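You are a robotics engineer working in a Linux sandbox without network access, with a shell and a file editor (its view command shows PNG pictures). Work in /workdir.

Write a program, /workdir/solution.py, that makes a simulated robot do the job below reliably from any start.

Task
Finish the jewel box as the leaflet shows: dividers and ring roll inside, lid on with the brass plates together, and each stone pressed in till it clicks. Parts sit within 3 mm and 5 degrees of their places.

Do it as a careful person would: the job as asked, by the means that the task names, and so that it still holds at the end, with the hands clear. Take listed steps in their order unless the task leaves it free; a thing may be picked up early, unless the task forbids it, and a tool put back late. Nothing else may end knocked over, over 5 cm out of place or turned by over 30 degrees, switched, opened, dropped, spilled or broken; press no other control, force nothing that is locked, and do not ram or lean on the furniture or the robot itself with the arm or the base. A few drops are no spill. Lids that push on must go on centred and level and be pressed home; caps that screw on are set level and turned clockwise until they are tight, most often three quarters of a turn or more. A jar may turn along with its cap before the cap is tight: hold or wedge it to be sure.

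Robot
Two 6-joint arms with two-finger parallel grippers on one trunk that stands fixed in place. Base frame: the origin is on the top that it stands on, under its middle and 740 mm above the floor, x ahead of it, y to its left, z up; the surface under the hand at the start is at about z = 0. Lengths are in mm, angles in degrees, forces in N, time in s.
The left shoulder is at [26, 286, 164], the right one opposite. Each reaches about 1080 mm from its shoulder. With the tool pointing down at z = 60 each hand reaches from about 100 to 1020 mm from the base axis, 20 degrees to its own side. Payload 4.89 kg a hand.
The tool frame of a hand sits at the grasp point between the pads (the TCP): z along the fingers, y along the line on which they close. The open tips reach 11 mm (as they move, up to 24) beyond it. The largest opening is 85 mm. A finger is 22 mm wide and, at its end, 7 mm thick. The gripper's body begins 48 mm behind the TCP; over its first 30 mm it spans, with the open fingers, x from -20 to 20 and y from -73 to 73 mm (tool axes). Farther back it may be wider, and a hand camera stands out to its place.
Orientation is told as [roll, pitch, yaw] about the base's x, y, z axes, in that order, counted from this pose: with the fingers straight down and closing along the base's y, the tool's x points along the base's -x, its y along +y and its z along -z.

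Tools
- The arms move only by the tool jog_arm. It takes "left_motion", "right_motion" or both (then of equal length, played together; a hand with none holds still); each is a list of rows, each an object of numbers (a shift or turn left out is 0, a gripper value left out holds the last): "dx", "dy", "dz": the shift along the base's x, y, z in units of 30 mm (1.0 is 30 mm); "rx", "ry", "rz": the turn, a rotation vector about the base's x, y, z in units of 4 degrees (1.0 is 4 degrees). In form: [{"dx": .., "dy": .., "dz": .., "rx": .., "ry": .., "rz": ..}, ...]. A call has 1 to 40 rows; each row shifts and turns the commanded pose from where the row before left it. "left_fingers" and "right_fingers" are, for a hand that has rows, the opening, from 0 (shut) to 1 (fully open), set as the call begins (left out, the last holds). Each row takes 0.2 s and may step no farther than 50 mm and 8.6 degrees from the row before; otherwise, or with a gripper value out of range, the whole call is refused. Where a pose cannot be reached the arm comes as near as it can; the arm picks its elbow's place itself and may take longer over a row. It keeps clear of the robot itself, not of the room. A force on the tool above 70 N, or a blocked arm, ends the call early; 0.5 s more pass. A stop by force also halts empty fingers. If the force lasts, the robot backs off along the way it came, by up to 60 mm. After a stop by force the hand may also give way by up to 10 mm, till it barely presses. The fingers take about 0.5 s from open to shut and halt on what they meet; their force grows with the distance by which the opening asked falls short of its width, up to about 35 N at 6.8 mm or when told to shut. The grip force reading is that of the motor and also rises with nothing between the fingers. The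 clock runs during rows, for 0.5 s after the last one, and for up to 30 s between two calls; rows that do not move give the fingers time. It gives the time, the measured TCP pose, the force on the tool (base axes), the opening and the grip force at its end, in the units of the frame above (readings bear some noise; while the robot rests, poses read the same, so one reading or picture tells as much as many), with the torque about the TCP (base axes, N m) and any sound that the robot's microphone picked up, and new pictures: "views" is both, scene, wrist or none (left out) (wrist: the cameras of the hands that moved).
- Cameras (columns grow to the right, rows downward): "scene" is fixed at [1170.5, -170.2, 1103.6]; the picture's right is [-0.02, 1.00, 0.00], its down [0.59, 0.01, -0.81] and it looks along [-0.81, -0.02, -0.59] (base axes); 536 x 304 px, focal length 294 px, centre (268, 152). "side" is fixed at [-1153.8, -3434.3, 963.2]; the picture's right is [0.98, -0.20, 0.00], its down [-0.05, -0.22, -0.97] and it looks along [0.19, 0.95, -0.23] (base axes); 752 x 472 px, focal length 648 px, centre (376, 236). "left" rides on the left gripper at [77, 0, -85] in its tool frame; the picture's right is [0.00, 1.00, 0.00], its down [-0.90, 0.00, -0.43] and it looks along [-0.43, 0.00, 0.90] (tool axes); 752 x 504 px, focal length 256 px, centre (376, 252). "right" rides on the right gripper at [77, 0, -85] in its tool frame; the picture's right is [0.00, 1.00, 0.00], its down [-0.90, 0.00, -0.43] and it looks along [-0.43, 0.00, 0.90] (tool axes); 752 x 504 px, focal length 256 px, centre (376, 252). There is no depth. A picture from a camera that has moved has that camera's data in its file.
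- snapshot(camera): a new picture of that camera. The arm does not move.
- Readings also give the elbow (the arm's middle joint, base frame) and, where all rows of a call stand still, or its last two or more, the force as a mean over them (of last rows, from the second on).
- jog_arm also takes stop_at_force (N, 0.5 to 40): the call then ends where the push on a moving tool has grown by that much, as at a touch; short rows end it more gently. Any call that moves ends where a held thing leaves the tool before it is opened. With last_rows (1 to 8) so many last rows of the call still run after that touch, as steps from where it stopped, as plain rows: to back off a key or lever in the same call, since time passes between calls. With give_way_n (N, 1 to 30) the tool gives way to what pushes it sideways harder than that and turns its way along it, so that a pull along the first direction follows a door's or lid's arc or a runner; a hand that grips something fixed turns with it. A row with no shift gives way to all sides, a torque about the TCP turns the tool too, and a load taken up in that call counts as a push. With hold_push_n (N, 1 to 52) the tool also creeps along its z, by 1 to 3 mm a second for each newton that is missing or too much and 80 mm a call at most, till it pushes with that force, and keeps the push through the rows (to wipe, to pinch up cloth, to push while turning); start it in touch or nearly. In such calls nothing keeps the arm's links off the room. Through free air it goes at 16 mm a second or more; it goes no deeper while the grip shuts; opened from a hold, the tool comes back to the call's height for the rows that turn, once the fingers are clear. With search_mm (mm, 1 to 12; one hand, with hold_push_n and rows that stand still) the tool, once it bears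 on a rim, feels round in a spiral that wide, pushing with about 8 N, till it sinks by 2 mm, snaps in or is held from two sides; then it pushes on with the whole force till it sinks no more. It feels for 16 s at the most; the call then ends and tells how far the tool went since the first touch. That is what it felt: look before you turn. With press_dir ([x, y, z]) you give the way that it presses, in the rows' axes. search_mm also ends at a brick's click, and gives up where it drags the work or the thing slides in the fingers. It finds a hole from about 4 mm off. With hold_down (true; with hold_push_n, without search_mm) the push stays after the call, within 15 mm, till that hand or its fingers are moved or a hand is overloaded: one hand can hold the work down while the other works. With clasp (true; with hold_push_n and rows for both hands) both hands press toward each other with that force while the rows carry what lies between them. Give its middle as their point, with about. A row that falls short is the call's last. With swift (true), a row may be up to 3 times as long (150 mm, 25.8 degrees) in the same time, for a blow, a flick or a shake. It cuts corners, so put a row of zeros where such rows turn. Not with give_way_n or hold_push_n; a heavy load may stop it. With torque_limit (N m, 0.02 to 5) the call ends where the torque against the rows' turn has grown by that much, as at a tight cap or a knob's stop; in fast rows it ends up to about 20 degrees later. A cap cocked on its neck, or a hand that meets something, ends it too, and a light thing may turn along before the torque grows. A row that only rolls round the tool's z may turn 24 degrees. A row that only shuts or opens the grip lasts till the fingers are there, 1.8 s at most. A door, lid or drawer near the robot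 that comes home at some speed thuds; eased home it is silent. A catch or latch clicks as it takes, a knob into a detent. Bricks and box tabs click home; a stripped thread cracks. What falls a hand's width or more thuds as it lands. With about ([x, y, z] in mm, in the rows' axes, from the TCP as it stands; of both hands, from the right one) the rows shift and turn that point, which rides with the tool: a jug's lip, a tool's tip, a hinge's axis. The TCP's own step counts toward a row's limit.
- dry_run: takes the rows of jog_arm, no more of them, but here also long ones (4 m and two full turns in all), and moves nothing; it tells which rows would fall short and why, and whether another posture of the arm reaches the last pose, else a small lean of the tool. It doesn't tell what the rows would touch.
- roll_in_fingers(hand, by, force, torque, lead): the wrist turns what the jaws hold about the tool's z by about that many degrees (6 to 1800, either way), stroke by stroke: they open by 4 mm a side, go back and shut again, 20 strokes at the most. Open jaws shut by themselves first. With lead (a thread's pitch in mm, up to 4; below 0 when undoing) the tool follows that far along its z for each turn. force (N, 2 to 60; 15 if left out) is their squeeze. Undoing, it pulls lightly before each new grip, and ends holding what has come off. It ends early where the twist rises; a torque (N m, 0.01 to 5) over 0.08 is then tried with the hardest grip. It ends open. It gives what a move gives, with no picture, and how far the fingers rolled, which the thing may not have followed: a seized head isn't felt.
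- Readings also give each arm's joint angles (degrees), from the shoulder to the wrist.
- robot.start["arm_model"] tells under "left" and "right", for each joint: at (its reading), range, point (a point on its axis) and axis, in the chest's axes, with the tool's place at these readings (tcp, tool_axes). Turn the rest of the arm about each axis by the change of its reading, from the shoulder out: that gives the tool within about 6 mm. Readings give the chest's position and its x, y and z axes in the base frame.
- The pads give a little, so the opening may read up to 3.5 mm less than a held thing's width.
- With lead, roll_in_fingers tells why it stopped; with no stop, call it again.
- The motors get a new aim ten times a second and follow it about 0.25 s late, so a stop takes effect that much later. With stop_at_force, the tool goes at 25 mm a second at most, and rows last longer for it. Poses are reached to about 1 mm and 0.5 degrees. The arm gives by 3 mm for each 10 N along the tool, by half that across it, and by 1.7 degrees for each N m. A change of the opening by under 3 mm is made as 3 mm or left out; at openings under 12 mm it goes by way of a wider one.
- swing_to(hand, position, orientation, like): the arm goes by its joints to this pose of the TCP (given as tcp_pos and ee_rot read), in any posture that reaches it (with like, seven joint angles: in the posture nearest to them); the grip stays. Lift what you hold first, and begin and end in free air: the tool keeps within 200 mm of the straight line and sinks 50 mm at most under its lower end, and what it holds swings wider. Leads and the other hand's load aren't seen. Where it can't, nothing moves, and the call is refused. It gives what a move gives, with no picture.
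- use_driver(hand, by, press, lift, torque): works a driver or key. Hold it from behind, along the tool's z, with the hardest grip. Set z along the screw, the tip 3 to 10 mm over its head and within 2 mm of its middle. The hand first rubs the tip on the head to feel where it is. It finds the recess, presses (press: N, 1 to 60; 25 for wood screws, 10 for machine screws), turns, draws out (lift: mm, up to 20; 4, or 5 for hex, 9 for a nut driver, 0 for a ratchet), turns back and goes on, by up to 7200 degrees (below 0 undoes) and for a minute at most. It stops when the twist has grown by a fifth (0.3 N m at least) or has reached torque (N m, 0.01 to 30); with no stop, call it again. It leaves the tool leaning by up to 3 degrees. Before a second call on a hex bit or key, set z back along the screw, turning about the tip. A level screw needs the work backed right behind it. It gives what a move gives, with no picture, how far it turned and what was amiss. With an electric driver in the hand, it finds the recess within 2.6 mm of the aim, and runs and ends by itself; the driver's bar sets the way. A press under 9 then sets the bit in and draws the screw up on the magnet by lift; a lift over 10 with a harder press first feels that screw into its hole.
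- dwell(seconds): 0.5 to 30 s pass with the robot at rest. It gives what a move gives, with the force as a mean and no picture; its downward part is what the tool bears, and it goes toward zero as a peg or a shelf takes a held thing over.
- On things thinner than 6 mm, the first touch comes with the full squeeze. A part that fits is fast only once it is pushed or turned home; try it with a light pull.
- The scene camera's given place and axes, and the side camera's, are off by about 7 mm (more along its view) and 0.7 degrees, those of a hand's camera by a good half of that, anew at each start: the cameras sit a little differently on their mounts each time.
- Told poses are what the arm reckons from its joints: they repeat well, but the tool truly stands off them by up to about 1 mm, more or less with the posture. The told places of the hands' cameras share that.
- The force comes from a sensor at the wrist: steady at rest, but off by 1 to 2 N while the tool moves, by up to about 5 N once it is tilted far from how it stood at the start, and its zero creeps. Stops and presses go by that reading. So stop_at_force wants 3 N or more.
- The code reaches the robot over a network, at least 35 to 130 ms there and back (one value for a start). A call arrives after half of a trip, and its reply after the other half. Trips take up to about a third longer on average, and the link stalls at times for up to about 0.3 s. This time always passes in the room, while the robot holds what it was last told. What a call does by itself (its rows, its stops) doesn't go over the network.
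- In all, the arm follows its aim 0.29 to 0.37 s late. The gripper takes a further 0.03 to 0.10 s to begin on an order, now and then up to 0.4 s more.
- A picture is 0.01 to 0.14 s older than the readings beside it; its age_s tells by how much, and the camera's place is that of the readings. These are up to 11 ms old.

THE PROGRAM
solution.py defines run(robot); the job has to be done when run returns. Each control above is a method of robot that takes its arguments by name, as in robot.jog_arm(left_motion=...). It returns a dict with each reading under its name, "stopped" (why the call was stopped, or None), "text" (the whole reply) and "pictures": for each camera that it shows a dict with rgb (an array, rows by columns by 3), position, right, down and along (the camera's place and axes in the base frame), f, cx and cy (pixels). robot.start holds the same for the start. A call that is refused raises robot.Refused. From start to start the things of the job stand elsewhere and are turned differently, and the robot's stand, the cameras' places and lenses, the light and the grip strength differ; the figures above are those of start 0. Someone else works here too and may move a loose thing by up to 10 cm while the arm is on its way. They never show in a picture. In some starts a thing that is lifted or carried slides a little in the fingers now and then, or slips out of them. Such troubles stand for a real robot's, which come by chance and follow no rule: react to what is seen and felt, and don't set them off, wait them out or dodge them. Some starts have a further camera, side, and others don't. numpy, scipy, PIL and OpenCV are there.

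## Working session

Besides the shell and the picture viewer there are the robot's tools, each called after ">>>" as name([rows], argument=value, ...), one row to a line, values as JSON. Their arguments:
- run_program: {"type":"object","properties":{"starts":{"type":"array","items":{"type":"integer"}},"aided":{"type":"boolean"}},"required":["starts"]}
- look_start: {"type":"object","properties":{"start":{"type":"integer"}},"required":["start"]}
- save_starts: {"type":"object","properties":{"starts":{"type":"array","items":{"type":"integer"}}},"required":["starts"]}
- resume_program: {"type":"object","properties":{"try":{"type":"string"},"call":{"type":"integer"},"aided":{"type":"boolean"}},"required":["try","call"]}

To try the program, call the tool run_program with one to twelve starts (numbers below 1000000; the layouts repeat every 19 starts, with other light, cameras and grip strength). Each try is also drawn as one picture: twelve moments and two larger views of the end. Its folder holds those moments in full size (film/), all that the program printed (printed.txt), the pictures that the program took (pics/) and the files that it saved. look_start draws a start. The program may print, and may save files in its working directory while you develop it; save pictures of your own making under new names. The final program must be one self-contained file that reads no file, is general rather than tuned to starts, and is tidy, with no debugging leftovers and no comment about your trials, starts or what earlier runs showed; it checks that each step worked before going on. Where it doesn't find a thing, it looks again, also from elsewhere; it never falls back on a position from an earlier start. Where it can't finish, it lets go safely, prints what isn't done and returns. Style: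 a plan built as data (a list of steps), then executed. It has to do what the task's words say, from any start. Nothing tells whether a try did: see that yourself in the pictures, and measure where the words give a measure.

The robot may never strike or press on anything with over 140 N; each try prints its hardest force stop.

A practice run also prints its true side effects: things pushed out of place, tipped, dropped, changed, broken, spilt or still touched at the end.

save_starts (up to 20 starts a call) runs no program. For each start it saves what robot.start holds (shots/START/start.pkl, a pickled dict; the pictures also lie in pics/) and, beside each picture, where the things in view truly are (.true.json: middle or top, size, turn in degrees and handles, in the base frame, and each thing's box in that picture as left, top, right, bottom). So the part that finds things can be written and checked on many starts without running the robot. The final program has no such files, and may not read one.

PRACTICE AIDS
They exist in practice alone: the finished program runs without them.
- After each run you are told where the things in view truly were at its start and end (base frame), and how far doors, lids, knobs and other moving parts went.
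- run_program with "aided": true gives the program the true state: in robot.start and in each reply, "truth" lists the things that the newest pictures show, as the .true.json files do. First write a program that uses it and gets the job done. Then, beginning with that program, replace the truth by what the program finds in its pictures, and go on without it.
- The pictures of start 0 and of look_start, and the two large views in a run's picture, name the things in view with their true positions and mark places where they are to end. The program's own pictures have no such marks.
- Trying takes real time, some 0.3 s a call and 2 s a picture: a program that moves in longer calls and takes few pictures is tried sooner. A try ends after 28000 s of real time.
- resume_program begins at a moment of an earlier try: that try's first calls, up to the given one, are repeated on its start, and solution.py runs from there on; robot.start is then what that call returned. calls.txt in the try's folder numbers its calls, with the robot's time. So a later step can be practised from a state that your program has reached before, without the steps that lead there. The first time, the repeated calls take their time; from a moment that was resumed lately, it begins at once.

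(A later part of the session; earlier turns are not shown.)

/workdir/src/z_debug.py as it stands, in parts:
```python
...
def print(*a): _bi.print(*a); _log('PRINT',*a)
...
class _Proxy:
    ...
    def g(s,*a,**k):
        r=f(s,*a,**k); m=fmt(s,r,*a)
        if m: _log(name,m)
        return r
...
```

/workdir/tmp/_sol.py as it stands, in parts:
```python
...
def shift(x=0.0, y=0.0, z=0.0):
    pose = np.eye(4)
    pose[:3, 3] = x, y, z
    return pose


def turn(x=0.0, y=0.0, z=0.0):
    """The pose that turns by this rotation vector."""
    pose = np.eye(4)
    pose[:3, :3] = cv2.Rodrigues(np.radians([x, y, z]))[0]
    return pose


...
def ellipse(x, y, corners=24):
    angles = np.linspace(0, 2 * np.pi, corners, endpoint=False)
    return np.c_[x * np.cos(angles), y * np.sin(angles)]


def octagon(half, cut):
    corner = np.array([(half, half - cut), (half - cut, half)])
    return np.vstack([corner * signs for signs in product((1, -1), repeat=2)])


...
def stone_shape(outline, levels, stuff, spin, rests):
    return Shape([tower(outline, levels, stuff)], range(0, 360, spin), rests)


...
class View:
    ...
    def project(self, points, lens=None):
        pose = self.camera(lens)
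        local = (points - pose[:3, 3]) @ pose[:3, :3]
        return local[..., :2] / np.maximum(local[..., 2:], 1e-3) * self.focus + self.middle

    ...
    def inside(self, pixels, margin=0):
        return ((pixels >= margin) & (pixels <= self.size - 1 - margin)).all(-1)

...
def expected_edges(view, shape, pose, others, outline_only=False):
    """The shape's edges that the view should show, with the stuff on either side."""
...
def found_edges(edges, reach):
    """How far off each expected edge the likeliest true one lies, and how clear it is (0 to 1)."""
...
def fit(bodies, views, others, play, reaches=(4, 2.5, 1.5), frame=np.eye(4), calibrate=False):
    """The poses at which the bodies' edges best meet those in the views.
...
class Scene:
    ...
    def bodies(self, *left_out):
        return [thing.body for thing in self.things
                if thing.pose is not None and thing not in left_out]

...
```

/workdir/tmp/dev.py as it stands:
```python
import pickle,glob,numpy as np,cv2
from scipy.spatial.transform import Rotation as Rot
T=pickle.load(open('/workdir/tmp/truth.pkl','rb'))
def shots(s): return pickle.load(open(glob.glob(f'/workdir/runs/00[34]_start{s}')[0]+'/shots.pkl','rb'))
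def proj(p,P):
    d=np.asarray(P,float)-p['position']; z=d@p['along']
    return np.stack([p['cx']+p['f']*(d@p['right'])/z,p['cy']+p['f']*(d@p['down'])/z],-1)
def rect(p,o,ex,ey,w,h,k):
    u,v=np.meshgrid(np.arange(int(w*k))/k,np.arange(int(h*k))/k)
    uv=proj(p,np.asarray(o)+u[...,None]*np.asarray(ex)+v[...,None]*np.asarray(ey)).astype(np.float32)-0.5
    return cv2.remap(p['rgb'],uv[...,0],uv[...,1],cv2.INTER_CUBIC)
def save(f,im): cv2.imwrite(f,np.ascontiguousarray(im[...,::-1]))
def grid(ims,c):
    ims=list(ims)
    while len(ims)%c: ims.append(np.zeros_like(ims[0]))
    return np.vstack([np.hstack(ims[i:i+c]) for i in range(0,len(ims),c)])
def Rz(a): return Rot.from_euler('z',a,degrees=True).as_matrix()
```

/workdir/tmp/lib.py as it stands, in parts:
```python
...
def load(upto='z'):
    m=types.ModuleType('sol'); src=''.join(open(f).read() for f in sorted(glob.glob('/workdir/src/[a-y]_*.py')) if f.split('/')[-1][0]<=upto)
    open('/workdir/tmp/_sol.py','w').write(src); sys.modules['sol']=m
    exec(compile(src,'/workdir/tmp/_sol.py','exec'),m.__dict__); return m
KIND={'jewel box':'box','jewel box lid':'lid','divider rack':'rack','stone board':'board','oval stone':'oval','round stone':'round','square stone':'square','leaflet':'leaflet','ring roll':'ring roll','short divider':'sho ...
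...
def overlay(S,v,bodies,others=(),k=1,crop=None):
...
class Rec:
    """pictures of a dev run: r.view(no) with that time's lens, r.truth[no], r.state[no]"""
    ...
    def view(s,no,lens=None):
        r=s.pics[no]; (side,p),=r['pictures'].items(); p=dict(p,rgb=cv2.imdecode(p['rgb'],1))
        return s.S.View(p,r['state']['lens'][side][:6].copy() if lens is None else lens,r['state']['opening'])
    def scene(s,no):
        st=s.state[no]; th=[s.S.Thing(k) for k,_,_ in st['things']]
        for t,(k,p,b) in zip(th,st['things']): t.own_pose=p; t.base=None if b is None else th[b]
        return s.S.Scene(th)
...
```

View /workdir/tmp/a.png

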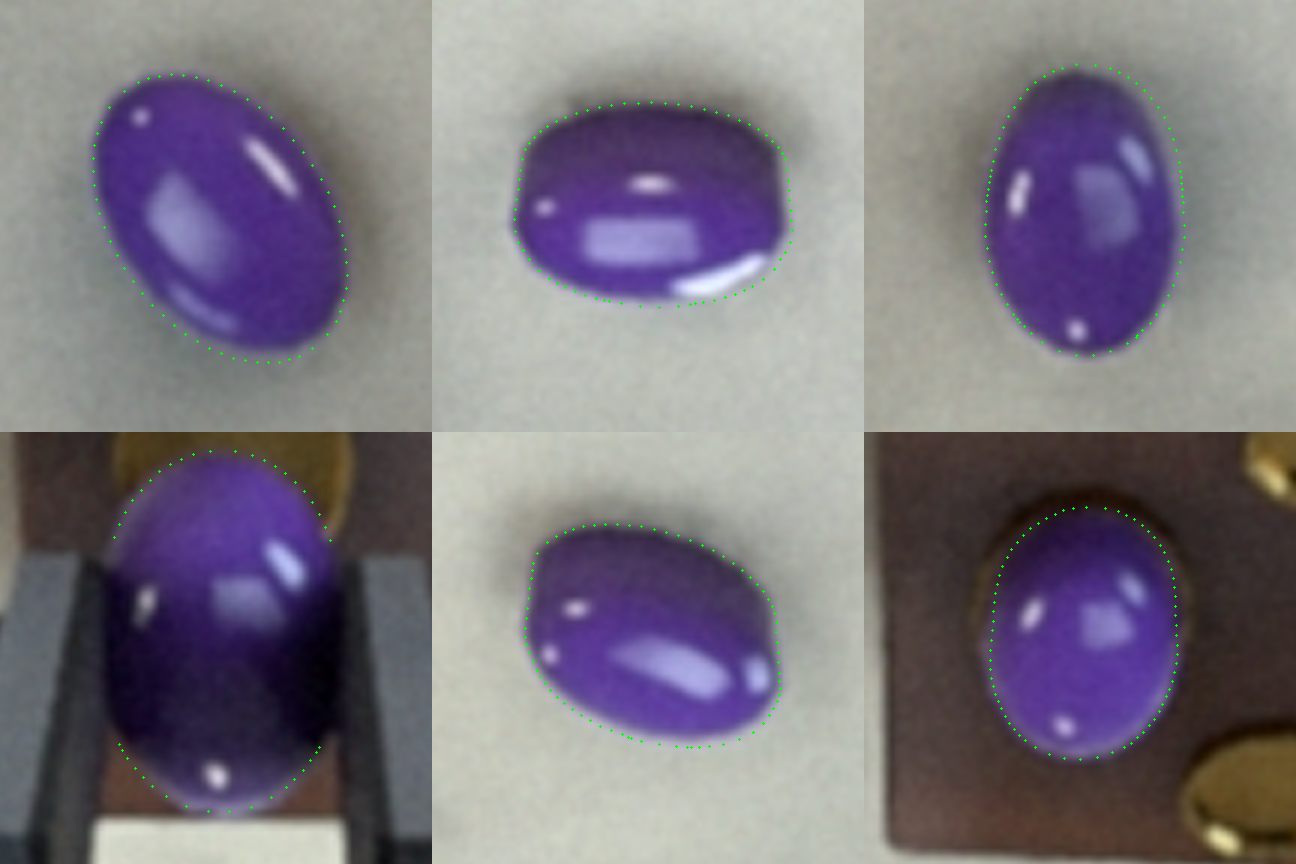

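```bash
cd /workdir/tmp && cat > t_st2.py <<'EOF'
from lib import *
from scipy.optimize import minimize
np.set_printoptions(suppress=True,precision=2,linewidth=200)
S=load(); kind=sys.argv[1]; groups=[]
for st in (0,1,4,9):
    r=Rec(S,(12,st)); g={}
    for no in r.pics:
        if no<9: continue
        v=r.view(no)
        if not v.lens.any(): continue
        for t in r.truth[no]:
            if KIND.get(t['name'])==kind and t['tilt']==0 and t['centre'][2]<9 and np.linalg.norm(v.eye-t['centre'])<230 and v.inside(v.project(np.array(t['centre'],float)),60) and v.project(np.array(t['centre'],float))[1]<290:
                g.setdefault((tuple(t['centre']),t['yaw'],v.lens.round(1).tobytes()),[]).append(v)
    for (c,y,_),vs in g.items():
        if len(vs)>1 and not(st==1 and c[0]==212): groups.append((S.shift(c[0],c[1],0)@S.turn(z=y),vs[:6]))
print(kind,len(groups),sum(len(g[1]) for g in groups))
def make(x):
    if kind=='square':
        half,cut,h,H,top=x; return S.stone_shape(S.octagon(half,cut),[(1,0),(1,h),(top,H)],'orange',90,[S.UPRIGHT])
    a,b,h,H,e=x; t=np.radians([0,15,30,45,60,75,87])
    return S.stone_shape(S.ellipse(a,b if kind=='oval' else a,32),[(1,0)]+[(np.cos(u)**e,h+(H-h)*np.sin(u)**e) for u in t],{'oval':'purple','round':'teal'}[kind],180,[S.UPRIGHT])
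x=np.array({'oval':[11,16,8,16,1],'round':[10.5,10.5,8,16,1],'square':[9.5,3,10.5,14,.65]}[kind],float)
def cost(x):
    sh=make(x); tot=n=0
    for p,vs in groups:
        p=S.fit([(sh,p)],vs,[],S.LEVEL,(3,2))[0]
        for v in vs:
            e=S.expected_edges(v,sh,p,[],True); o,c=S.found_edges(e,2); tot+=(c*e.length*o**2/(o**2+1)).sum(); n+=(c*e.length).sum()
    return tot/n
print(cost(x))
res=minimize(cost,x,method='Nelder-Mead',options=dict(maxfev=140,initial_simplex=np.vstack([x,x+np.diag([-.3,-.3,-1.5,-.7,.1])])))
print(res.x,res.fun); sh=make(res.x); ims=[]
for p,vs in groups[:4]:
    p=S.fit([(sh,p)],vs,[],S.LEVEL,(3,2))[0]; ims+=[overlay(S,v,[(sh,p)],[],k=5,crop=26) for v in vs[:3]]
save(kind+'.png',grid(ims[:10],5))
EOF
export OMP_NUM_THREADS=1; (python t_st2.py oval; python t_st2.py round) > o1.txt 2>&1 & cd /workdir/tmp; python t_st2.py square > o2.txt 2>&1; wait; cat o1.txt o2.txt; python -c "
import cv2,numpy as np
ims=[cv2.imread(k+'.png') for k in('oval','round','square')]; cv2.imwrite('a.png',np.vstack(ims))"
```

```text
oval 9 29
0.25581049095670433
[10.42 15.41 10.93 17.72  1.3 ] 0.15787419217131568
round 8 26
0.2938331614636372
[ 9.79 10.46 11.28 15.27  0.98] 0.1449723003253405
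square 5 16
0.26982153491735605
[ 9.34  3.11  9.5  13.92  0.67] 0.212574741421651
```

View /workdir/tmp/a.png

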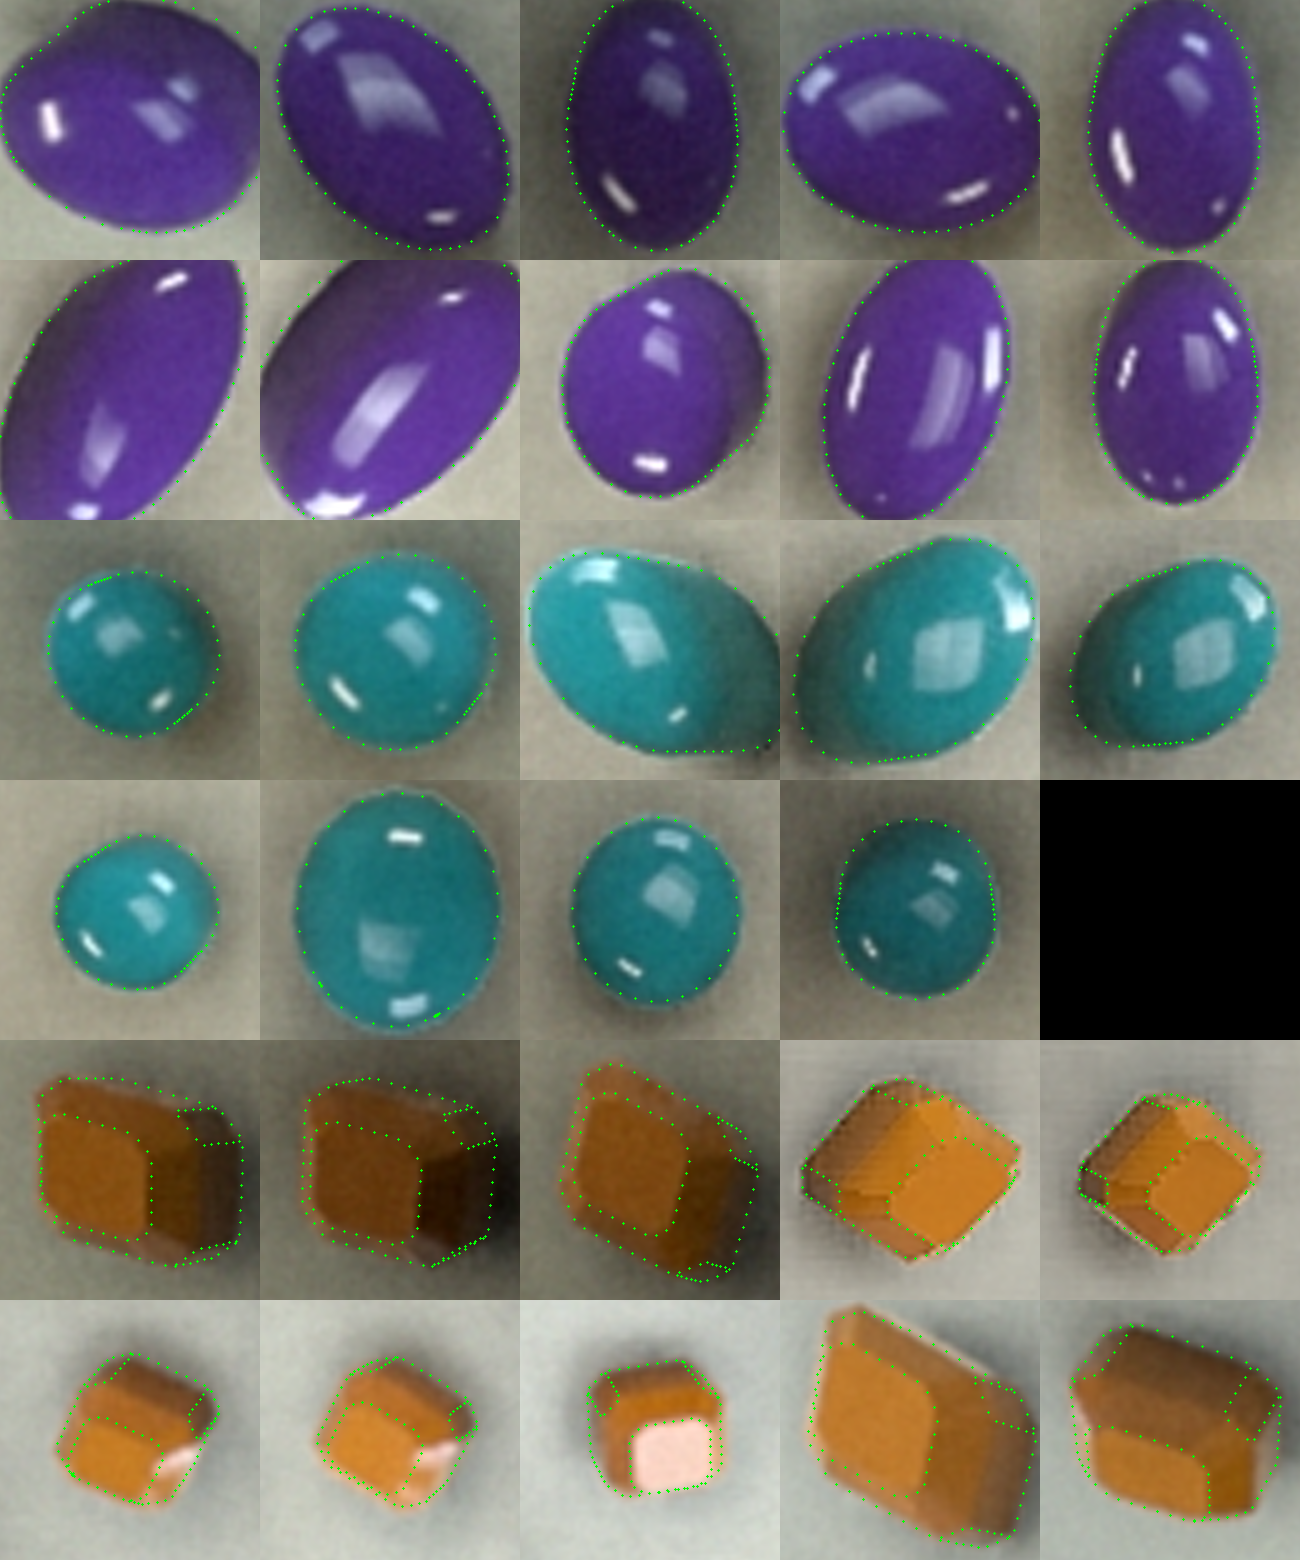

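```bash
cd /workdir/tmp && cat > t_bias.py <<'EOF'
from lib import *
np.set_printoptions(suppress=True,precision=2,linewidth=200)
S=load()
for st in (0,1,4,9):
  r=Rec(S,(12,st)); lens=r.state[9]['lens']['left']
  for gam in (1,2.2):
    vs=[r.view(k,lens.copy()) for k in range(1,9)]
    for v in vs:
        v.shares
        v.smooth=cv2.GaussianBlur((255*(v.rgb/255.)**gam).astype(np.float32),(0,0),.7)
    sc=r.scene(9); out=[]
    for t in sc.things:
        if t.kind not in('box','lid','ring roll','round','oval'): continue
        for part in (vs[:4],vs[4:]):
            p=S.fit([t.body],part,sc.bodies(t),S.LEVEL,(4,3,2))[0]; O=[]
            for v in part:
                e=S.expected_edges(v,t.shape,p,sc.bodies(t),True); o,c=S.found_edges(e,2)
                sign=np.where(e.after==0,1,np.where(e.before==0,-1,0)); O+=list((o*sign)[(sign!=0)&(c>.5)])
            out.append(f'{t.kind[:3]} {np.median(O) if len(O)>20 else np.nan:.2f}')
    print(st,gam,' '.join(out))
EOF
OMP_NUM_THREADS=1 python t_bias.py
```

```text
0 1 box -0.37 box -0.11 lid -0.16 lid -0.10 rin -0.36 rin -0.95 ova -0.22 ova -0.24 ova -0.25 ova -0.24 rou nan rou nan rou nan rou nan
0 2.2 box -0.19 box 0.02 lid -0.01 lid -0.06 rin -0.11 rin -0.56 ova -0.09 ova -0.31 ova -0.11 ova -0.20 rou nan rou nan rou nan rou nan
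1 1 box -0.26 box -0.28 lid -0.16 lid -0.52 rin -0.31 rin -0.47 ova -0.30 ova -0.31 ova -0.29 ova -0.27 rou nan rou nan rou nan rou nan
1 2.2 box -0.18 box -0.21 lid -0.10 lid -0.45 rin -0.18 rin -0.35 ova -0.28 ova -0.29 ova -0.23 ova -0.27 rou nan rou nan rou nan rou nan
4 1 box -0.12 box -0.12 lid -0.26 lid -0.41 rin -0.56 rin -0.02 ova -0.26 ova -0.53 ova -0.28 ova -0.45 rou nan rou nan rou nan rou nan
4 2.2 box -0.16 box -0.22 lid -0.29 lid -0.36 rin -0.49 rin -0.03 ova -0.30 ova -0.53 ova -0.30 ova -0.43 rou nan rou nan rou nan rou nan
9 1 box -0.30 box -0.26 lid -0.22 lid -0.45 rin -0.49 rin -0.65 ova -0.40 ova -0.27 ova -0.43 ova 0.07 rou nan rou nan rou nan rou nan
9 2.2 box -0.13 box -0.03 lid -0.05 lid -0.24 rin -0.37 rin -0.42 ova -0.24 ova -0.38 ova -0.26 ova -0.35 rou nan rou nan rou nan rou nan
```

```bash
cd /workdir; ls; wc -l src/*.py
```

```text
build.sh
pics
runs
shots
solution.py
src
start0
tmp
  211 src/a_geometry.py
  102 src/b_things.py
  175 src/c_views.py
  197 src/d_fit.py
  207 src/e_scene.py
  221 src/f_arm.py
  146 src/g_grips.py
  203 src/h_eyes.py
  259 src/i_job.py
   68 src/z_debug.py
 1789 total
```

```bash
cd /workdir; cat src/a_geometry.py src/b_things.py src/c_views.py
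```

```text
"""Finishes the jewel box: dividers, ring roll, lid and six stones, in the leaflet's order.

Every thing has a small solid model that is found and fitted in the hand cameras' pictures.
PLAN lists where each part belongs.  For each step the robot looks, picks a grip that suits
both ends of the way, carries the part, seats it by touch and looks again to see that it sits.
Lengths are in mm and angles in degrees; a pose is a 4 x 4 matrix in the base frame.
"""
from collections import namedtuple
from functools import cached_property, lru_cache
from itertools import product

import cv2
import numpy as np
from numpy.linalg import inv, norm
from scipy.spatial import ConvexHull
from scipy.spatial.transform import Rotation


# ---------------------------------------------------------------- poses

def shift(x=0.0, y=0.0, z=0.0):
    pose = np.eye(4)
    pose[:3, 3] = x, y, z
    return pose


def turn(x=0.0, y=0.0, z=0.0):
    """The pose that turns by this rotation vector."""
    pose = np.eye(4)
    pose[:3, :3] = cv2.Rodrigues(np.radians([x, y, z]))[0]
    return pose


def turn_of(pose):
    """The rotation vector of a pose."""
    return Rotation.from_matrix(pose[:3, :3]).as_rotvec(degrees=True)


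def placed(pose, position):
    """The same orientation at another position."""
    pose = pose.copy()
    pose[:3, 3] = position
    return pose


def apply(pose, points):
    """Points carried by one pose, or by each of a stack of poses."""
    if pose.ndim == 3:
        return points @ pose[:, :3, :3].transpose(0, 2, 1) + pose[:, None, :3, 3]
    return points @ pose[:3, :3].T + pose[:3, 3]


def nudged(pose, change, pivot):
    """The pose shifted by change[:3] and turned by change[3:] about a point of its own."""
    at = apply(pose, np.asarray(pivot, float))
    return shift(*(at + change[:3])) @ turn(*change[3:]) @ shift(*-at) @ pose


def unit(vectors):
    return vectors / np.maximum(norm(vectors, axis=-1, keepdims=True), 1e-9)


def tilt_of(pose):
    return np.degrees(np.arccos(np.clip(pose[2, 2], -1, 1)))


def yaw_of(pose):
    return np.degrees(np.arctan2(pose[1, 0], pose[0, 0]))


def wrapped(angle):
    return (angle + 180) % 360 - 180


# ---------------------------------------------------------------- solids

class Solid:
    """A convex piece of one stuff."""

    def __init__(self, points, stuff):
        self.hull = ConvexHull(np.asarray(points, float))
        self.stuff = STUFFS.index(stuff)
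        self.points = self.hull.points[self.hull.vertices]
        self.planes = np.unique(self.hull.equations.round(5), axis=0)
        self.centre = (self.points.min(0) + self.points.max(0)) / 2
        self.radius = norm(self.points - self.centre, axis=1).max()

    def edges(self, spacing):
        """Short pieces of all edges: rows of (middle, extent, normal, other normal)."""
        hull, rows = self.hull, []
        for face, neighbours in enumerate(hull.neighbors):
            for corner, other in enumerate(neighbours):
                one, two = hull.equations[face, :3], hull.equations[other, :3]
                if other > face and one @ two < 0.9999:
                    a, b = hull.points[np.delete(hull.simplices[face], corner)]
                    count = max(1, round(norm(b - a) / spacing))
                    rows += [(a + (b - a) * (k + 0.5) / count, (b - a) / count, one, two)
                             for k in range(count)]
        return np.array(rows)

    def skin(self, spacing):
        """Points spread evenly over the surface, and their normals."""
        a, b, c = self.hull.points[self.hull.simplices].transpose(1, 0, 2)
        areas = np.cumsum(norm(np.cross(b - a, c - a), axis=1) / 2)
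        marks = np.arange(0.5, areas[-1] / spacing ** 2)
        face = np.searchsorted(areas, marks * spacing ** 2)
        u, v = (marks[:, None] * [0.7548776662, 0.5698402910] % 1).T[..., None]
        u, v = np.where(u + v > 1, (1 - u, 1 - v), (u, v))
        return a[face] + u * (b - a)[face] + v * (c - a)[face], self.hull.equations[face, :3]

    def holds(self, points, margin):
        return (points @ self.planes[:, :3].T + self.planes[:, 3]).max(1) < margin


DIRECTIONS = unit(np.array([way for way in product(range(-2, 3), repeat=3) if max(map(abs, way)) == 2]))
UPRIGHT, UPSIDE_DOWN, ON_FACE, ON_BACK, ON_END = (0, 0), (180, 0), (90, 0), (-90, 0), (0, 90)


class Shape:
    """A union of solids.

    It looks the same after any turn about z in `spins`; `rests` are the ways it can lie.
    """

    def __init__(self, solids, spins=(0,), rests=(UPRIGHT,)):
        self.solids, self.spins, self.rests = solids, spins, rests
        self.stuffs = sorted({solid.stuff for solid in solids})
        self.points = np.vstack([solid.points for solid in solids])
        self.low, self.high = self.points.min(0), self.points.max(0)
        self.centre, self.size = (self.low + self.high) / 2, self.high - self.low
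        self.radius = norm(self.points - self.centre, axis=1).max()

    @cached_property
    def edges(self):
        return np.vstack([solid.edges(np.clip(self.radius / 15, 1.5, 4)) for solid in self.solids])

    @cached_property
    def spacing(self):
        return np.sqrt(ConvexHull(self.points).area / 600)

    @cached_property
    def skin(self):
        """Points, normals and stuffs of the outer surface."""
        pieces = []
        for solid in self.solids:
            points, normals = solid.skin(self.spacing)
            outer = np.ones(len(points), bool)
            for other in self.solids:
                outer &= ~other.holds(points + 0.1 * normals, 0)
            pieces.append((points[outer], normals[outer], np.full(outer.sum(), solid.stuff)))
        return [np.concatenate(column) for column in zip(*pieces)]

    @cached_property
    def unhidden(self):
        """For each of the DIRECTIONS, which points of the skin the shape itself leaves in sight."""
        points, normals, _ = self.skin
        rows = []
        for eye in self.centre + 400 * DIRECTIONS:
            depth = cast([(self, np.eye(4))], eye, unit(points - eye))[0]
            rows.append((depth > norm(points - eye, axis=1) - 2) | (((eye - points) * normals).sum(1) < 0))
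        return np.array(rows)


def cast(bodies, eye, rays):
    """Depth, stuff, normal and body number of what unit rays from the eye meet first."""
    depth, normal = np.full(len(rays), np.inf), np.zeros((len(rays), 3))
    stuff, number = np.zeros(len(rays), int), np.full(len(rays), -1)

    def toward(ball, start, directions):
        way = ball.centre - start
        gap = way @ way - ball.radius ** 2
        return directions @ way > (np.sqrt(gap) if gap > 0 else -np.inf)

    for index, (shape, pose) in enumerate(bodies):
        start, local = apply(inv(pose), eye), rays @ pose[:3, :3]
        near = np.flatnonzero(toward(shape, start, local))
        for solid in shape.solids if len(near) else ():
            some = near[toward(solid, start, local[near])]
            slope = local[some] @ solid.planes[:, :3].T + 1e-12
            reach = -(solid.planes[:, :3] @ start + solid.planes[:, 3]) / slope
            entering = np.where(slope < 0, reach, -np.inf)
            enter, leave = entering.max(1), np.where(slope > 0, reach, np.inf).min(1)
            hit = (enter > 0) & (enter < leave) & (enter < depth[some])
            some = some[hit]
            depth[some], stuff[some], number[some] = enter[hit], solid.stuff, index
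            normal[some] = solid.planes[entering[hit].argmax(1), :3] @ pose[:3, :3].T
    return depth, stuff, normal, number


def span(extent):
    return (-extent, extent) if np.isscalar(extent) else extent


def block(x, y, z, stuff):
    """Each extent is a (from, to) pair or a half width."""
    return Solid(list(product(span(x), span(y), span(z))), stuff)


def ellipse(x, y, corners=24):
    angles = np.linspace(0, 2 * np.pi, corners, endpoint=False)
    return np.c_[x * np.cos(angles), y * np.sin(angles)]


def octagon(half, cut):
    corner = np.array([(half, half - cut), (half - cut, half)])
    return np.vstack([corner * signs for signs in product((1, -1), repeat=2)])


def tower(outline, levels, stuff, at=(0, 0)):
    """An outline stacked up; each level is (scale, height)."""
    return Solid([(*(at + scale * corner), z) for scale, z in levels for corner in outline], stuff)


# ---------------------------------------------------------------- the things

STUFFS = ("table", "board", "paper", "black", "wood", "velvet", "brass", "pine",
          "purple", "teal", "orange", "red", "blue")
CROSSING = -22            # where the dividers cross, along the box
FLOOR, RIM = 8, 42        # heights in the box
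LID_FOOT, LID_TOP = 35, 17
CUPS = {"oval": [(55, 0), (-55, 0)], "round": [(27, 32), (-27, 32)],
        "square": [(27, -32), (-27, -32)]}
DOME = [(1, 0), (1, 9.5), (0.92, 12), (0.71, 14.1), (0.38, 15.5), (0.05, 16)]


def box_shape():
    solids = [block(72, 47, (0, FLOOR), "velvet"), block(12, (-55.6, -55), (24, 38), "brass")]
    for side in (1, -1):
        solids += [block(80, (47 * side, 55 * side), (0, RIM), "wood"),
                   block((72 * side, 80 * side), 47, (0, RIM), "wood")]
    return Shape(solids)


def lid_shape():
    outlines = {"oval": ellipse(12.9, 17.9), "round": ellipse(12.4, 12.4),
                "square": octagon(11.6, 3.5)}
    cups = [tower(outlines[kind], [(1, LID_TOP), (1, 21.5)], "brass", at)
            for kind, places in CUPS.items() for at in places]
    return Shape(cups + [block(71.5, 46.5, (0, 7), "wood"), block(80, 55, (7, 15.5), "wood"),
                         block(78.5, 53.5, (15.5, LID_TOP), "wood"),
                         block(12, (-55.6, -44), (LID_TOP, 18), "brass"),
                         tower(ellipse(5, 5, 16), [(1, LID_TOP), (1, 32)], "brass"),
                         tower(ellipse(10, 10), [(1, 32), (1, 43), (0.7, 46)], "brass")])


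def divider_shape(half, notch, bridge):
    return Shape([block((-half, notch - 3.5), 3, (0, 25), "pine"),
                  block((notch - 3.5, notch + 3.5), 3, bridge, "pine"),
                  block((notch + 3.5, half), 3, (0, 25), "pine")],
                 (0,) if notch else (0, 180), [UPRIGHT, UPSIDE_DOWN, ON_FACE, ON_BACK])


def rack_shape():
    return Shape([block(50, 45, (0, 4), "pine")] +
                 [block(50, y, (4, 12), "pine") for y in ((-45, -29.6), 22.4, (29.6, 45))],
                 (0, 180))


def roll_shape():
    ridges = [Solid([(x, middle + y, 18 + z) for x in (-40, 40) for y, z in ellipse(6, 6, 16)],
                    "velvet") for middle in (-12, 0, 12)]
    return Shape([block(40, 18, (0, 18), "velvet")] + ridges, (0, 180),
                 [UPRIGHT, UPSIDE_DOWN, ON_FACE, ON_END])


def leaflet_shape():
    profile = (-96.5, 0), (50, 265), (53, 265), (-93.5, 0)
    return Shape([Solid([(x, y, z) for x in (-210, 210) for y, z in profile], "paper")])


def stone_shape(outline, levels, stuff, spin, rests):
    return Shape([tower(outline, levels, stuff)], range(0, 360, spin), rests)


SHAPES = {
    "box": box_shape(),
    "lid": lid_shape(),
    "leaflet": leaflet_shape(),
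    "rack": rack_shape(),
    "board": Shape([block(90, 60, (0, 6), "board")], (0, 180)),
    "tray": Shape([block(55, 45, (0, 22), "red")], (0, 180)),
    "bead": stone_shape(ellipse(18, 18), [(0.6, 0), (1, 15), (0.6, 30)], "blue", 15, [UPRIGHT]),
    "long divider": divider_shape(71.5, CROSSING, (12.5, 25)),
    "short divider": divider_shape(46.5, 0, (0, 12.5)),
    "ring roll": roll_shape(),
    "oval": stone_shape(ellipse(11, 16, 32), DOME, "purple", 180, [UPRIGHT, UPSIDE_DOWN, ON_END]),
    "round": stone_shape(ellipse(10.5, 10.5), DOME, "teal", 15, [UPRIGHT, UPSIDE_DOWN, ON_END]),
    "square": stone_shape(octagon(9.5, 3), [(1, 0), (1, 10.5), (0.65, 14)], "orange", 90,
                          [UPRIGHT, UPSIDE_DOWN, ON_END]),
}


def tip_reach(opening):
    """How far the finger tips stand beyond the TCP."""
    return 11.5 + 57.15 * (np.sqrt(1 - ((opening / 2 - 5) / 57.15) ** 2) - 0.755)


@lru_cache(None)
def hand_shape(opening):
    """Fingers, links, body and camera in the tool frame."""
    y, tip = opening / 2, tip_reach(opening)
    solids = [Solid([(*corner, z) for corner in ellipse(38, 38, 12) for z in (-62, -190)], "black"),
              block(20, 40, (-80, -52), "black"), block((30, 100), 16, (-122, -92), "black"),
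              block((-58, -20), 22, (-136, -94), "black")]
    for side in (1, -1):
        solids += [block(11, (side * y, side * (y + 7)), (tip - 38, tip), "black"),
                   Solid([(x, side * (y + out), tip - back) for x in (-11, 11) for out, back in
                          ((7, 5), (13, 18), (15, 38), (7, 38))], "black"),
                   Solid([(x * sign, side * across, z) for sign in (1, -1) for x, across, z in
                          ((12, y + 2, tip - 38), (12, y + 15, tip - 38), (19, y + 2, tip - 46),
                           (14, y + 30, tip - 50), (14, y / 2 + 52, -60), (19, 40, -75),
                           (19, 10, -62))], "black")]
    return Shape(solids)


# ---------------------------------------------------------------- pictures

# Each stuff's colours lie along a line through (brightness, redness, blueness): logarithms,
# taken relative to the table top near by.
COLOURS = {
    "table": [(0.15, 0, 0), (-0.55, 0.02, -0.02)],
    "board": [(-0.45, -0.07, 0.18), (-0.8, -0.07, 0.18)],
    "paper": [(0.25, -0.03, 0.1), (-0.15, -0.04, 0.11)],
    "black": [(-1.0, -0.08, 0.17), (-1.5, -0.04, 0.1), (-2.6, 0, 0.03)],
    "wood": [(-0.5, 0.07, 0.09), (-0.9, 0.21, 0), (-1.3, 0.33, -0.12), (-2.2, 0.62, -0.08),
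             (-2.3, 0.3, -0.05)],
    "velvet": [(-0.7, 0.32, 0.2), (-1.05, 0.63, 0.28), (-1.3, 0.8, 0.35), (-1.7, 0.65, 0.17)],
    "brass": [(0.4, 0, -0.15), (0.25, 0.03, -0.35), (-0.55, 0.18, -0.52), (-1.3, 0.26, -0.66)],
    "pine": [(-0.12, 0.12, -0.13), (-0.35, 0.16, -0.18), (-1.1, 0.27, -0.38)],
    "purple": [(-0.1, 0.08, 0.38), (-0.6, 0.3, 0.8), (-0.8, 0.45, 1.0), (-1.5, 0.35, 0.6)],
    "teal": [(-0.07, -0.4, 0.13), (-0.5, -1.1, 0.15), (-1.2, -0.85, 0.05)],
    "orange": [(-0.1, 0.3, -0.2), (-0.35, 0.38, -0.4), (-0.6, 0.45, -0.8), (-0.85, 0.5, -1.3),
               (-1.3, 0.52, -0.9)],
    "red": [(-0.25, 0.45, -0.04), (-0.75, 0.9, -0.02), (-1.3, 1.2, -0.1)],
    "blue": [(-0.5, -0.22, 0.4), (-0.9, -0.45, 0.6), (-1.4, -0.55, 0.7)],
}
GRID_LOW, GRID_STEP, GRID_SIZE = np.array([-3, -1.4, -1.5]), np.array([0.1, 0.02, 0.02]), (38, 140, 140)
MOUNT = shift(76.7, 0, -84.8) @ turn(y=-25.43) @ turn(z=90)    # the camera in the tool frame
WORKTOP = np.array([(-80, -620), (720, 560)])                  # where parts are looked for


@lru_cache(None)
def colour_table():
    """For every colour of a grid, how likely it is of each stuff."""
    grid = (np.indices(GRID_SIZE).reshape(3, -1).T * GRID_STEP + GRID_LOW).astype(np.float32)
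    likely = np.zeros((len(grid), len(STUFFS)), np.float32)
    for stuff, line in COLOURS.items():
        nearest = np.inf
        for a, b in zip(line, line[1:]):
            for colour in np.linspace(a, b, 7):
                spread = 0.032 + 0.09 * norm(colour[1:]) + 0.02 * max(0, -colour[0] - 0.8)
                scale = np.float32([1 / 0.2, 1 / spread, 1 / spread])
                nearest = np.minimum(nearest, (((grid - np.float32(colour)) * scale) ** 2).sum(1))
        likely[:, STUFFS.index(stuff)] = (1 + nearest / 6) ** -5
    return likely / (likely.sum(1, keepdims=True) + 0.002)


def tones(rgb):
    """Brightness, redness and blueness."""
    logs = np.log(rgb.astype(np.float32) + 6)
    return np.dstack([logs.mean(2), logs[..., 0] - logs[..., 1], logs[..., 2] - logs[..., 1]])


def on_worktop(points):
    return ((points[..., :2] > WORKTOP[0]) & (points[..., :2] < WORKTOP[1])).all(-1)


class View:
    """A picture of a hand camera.

    `lens` corrects the camera's told place by a shift and a turn.  It is shared by all views
    of that camera and gets better as they are fitted.
    """

    def __init__(self, picture, lens, opening):
        self.rgb, self.lens, self.focus = picture["rgb"], lens, float(picture["f"])
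        self.size = np.array(self.rgb.shape[1::-1])
        self.middle = np.array([picture["cx"], picture["cy"]]) - 0.5
        self.told = shift(*picture["position"])
        axes = np.array([picture["right"], picture["down"], picture["along"]]).T
        self.told[:3, :3] = Rotation.from_matrix(axes).as_matrix()
        self.tool = self.told @ inv(MOUNT)
        self.hand = (hand_shape(round(opening)), self.tool)
        self.layers = {}

    def camera(self, lens=None):
        lens = self.lens if lens is None else lens
        return self.told @ shift(*lens[:3]) @ turn(*lens[3:])

    @property
    def eye(self):
        return apply(self.told, self.lens[:3])

    def project(self, points, lens=None):
        pose = self.camera(lens)
        local = (points - pose[:3, 3]) @ pose[:3, :3]
        return local[..., :2] / np.maximum(local[..., 2:], 1e-3) * self.focus + self.middle

    def rays(self, pixels):
        local = np.c_[(pixels - self.middle) / self.focus, np.ones(len(pixels))]
        return unit(local) @ self.camera()[:3, :3].T

    def lattice(self, step):
        """The pixels of every step-th row and column."""
        columns, rows = (np.arange(0, size, step) for size in self.size)
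        return np.dstack(np.meshgrid(columns, rows))

    def on_level(self, pixels, height):
        """Where these pixels' rays meet a level plane."""
        rays = self.rays(pixels)
        return self.eye + rays * (height - self.eye[2]) / np.minimum(rays[:, 2:], -1e-3)

    def inside(self, pixels, margin=0):
        return ((pixels >= margin) & (pixels <= self.size - 1 - margin)).all(-1)

    @cached_property
    def smooth(self):
        return cv2.GaussianBlur(self.rgb.astype(np.float32), (0, 0), 0.7)

    @cached_property
    def white(self):
        """The table's own colour across the picture, carried on under what covers it."""
        lattice = self.lattice(8)
        small = tones(cv2.resize(self.rgb, lattice.shape[1::-1], interpolation=cv2.INTER_AREA))
        ground = self.on_level(lattice.reshape(-1, 2) + 3.5, 0).reshape(*lattice.shape[:2], 3)
        top = on_worktop(ground) & (np.hypot(small[..., 1], small[..., 2] + 0.07) < 0.13)
        if top.sum() < 50:
            return np.float32([5.1, 0, -0.07])
        bright = small[top & (small[..., 0] > np.percentile(small[top, 0], 80) - 0.45)]
        warm = bright[bright[:, 2] < np.percentile(bright[:, 2], 20) + 0.05]
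        white = np.broadcast_to(np.median(warm, 0), small.shape)
        for blur in (9, 6, 5):
            off = small - white
            table = on_worktop(ground) & (off[..., 0] > -0.35) & (norm(off[..., 1:], axis=2) < 0.06)
            weight = table.astype(np.float32)
            white = ((cv2.GaussianBlur(small * weight[..., None], (0, 0), blur) + 0.02 * white) /
                     (cv2.GaussianBlur(weight, (0, 0), blur)[..., None] + 0.02))
        return cv2.resize(white, tuple(self.size))

    @cached_property
    def shares(self):
        """For each pixel, how likely it shows each stuff.

        A stone's glints count as stone, and what is printed on paper as paper too.
        """
        cell = np.rint((tones(self.smooth) - self.white - GRID_LOW) / GRID_STEP).astype(int)
        shares = colour_table()[np.ravel_multi_index(cell.transpose(2, 0, 1), GRID_SIZE, "clip")]
        for stuff in map(STUFFS.index, ("purple", "teal", "orange")):
            filled = np.zeros(shares.shape[:2], np.uint8)
            for outline in outlines(shares[..., stuff] > 0.6, 10):
                cv2.fillConvexPoly(filled, cv2.convexHull(outline), 1)
            shares[cv2.erode(filled, np.ones((3, 3))) > 0] = np.eye(len(STUFFS))[stuff]
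        paper = STUFFS.index("paper")
        sheets = cv2.morphologyEx(np.uint8(shares[..., paper] > 0.5), cv2.MORPH_OPEN, np.ones((3, 3)))
        shares[..., paper] = np.maximum(
            shares[..., paper], cv2.drawContours(0 * sheets, outlines(sheets, 2000), -1, 1, -1))
        return shares

    def drawn(self, bodies):
        """Depth and stuff of the hand and these bodies, drawn coarsely and a little too wide."""
        lattice = self.lattice(3)
        depth = np.full(lattice.shape[:2], 1e5, np.float32)
        stuff = np.zeros(lattice.shape[:2], np.uint8)
        for shape, pose in [self.hand, *bodies]:
            key = id(shape), pose.round(2).tobytes(), self.lens.round().tobytes()
            if key not in self.layers:
                own, stuffs, _, _ = cast([(shape, pose)], self.eye, self.rays(lattice.reshape(-1, 2) + 1))
                own = np.minimum(own, 1e5).astype(np.float32).reshape(depth.shape)
                stuffs = stuffs.astype(np.uint8).reshape(depth.shape)
                wider = np.ones((3, 3))
                self.layers[key] = (cv2.erode(own, wider),
                                    np.where(own < 1e5, stuffs, cv2.dilate(stuffs, wider)))
            own, stuffs = self.layers[key]
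            depth, stuff = np.minimum(depth, own), np.where(own < depth, stuffs, stuff)
        return [cv2.resize(image, tuple(self.size), interpolation=cv2.INTER_NEAREST)
                for image in (depth, stuff)]


def sample(image, pixels):
    """The image's values at a 2-D array of pixels."""
    return cv2.remap(image, pixels.astype(np.float32), None, cv2.INTER_LINEAR,
                     borderMode=cv2.BORDER_REPLICATE)


def outlines(mask, least):
    """The outlines of a mask's patches of at least so many pixels."""
    found = cv2.findContours(mask.astype(np.uint8), cv2.RETR_EXTERNAL, cv2.CHAIN_APPROX_SIMPLE)[0]
    return [outline for outline in found if cv2.contourArea(outline) >= least]
```

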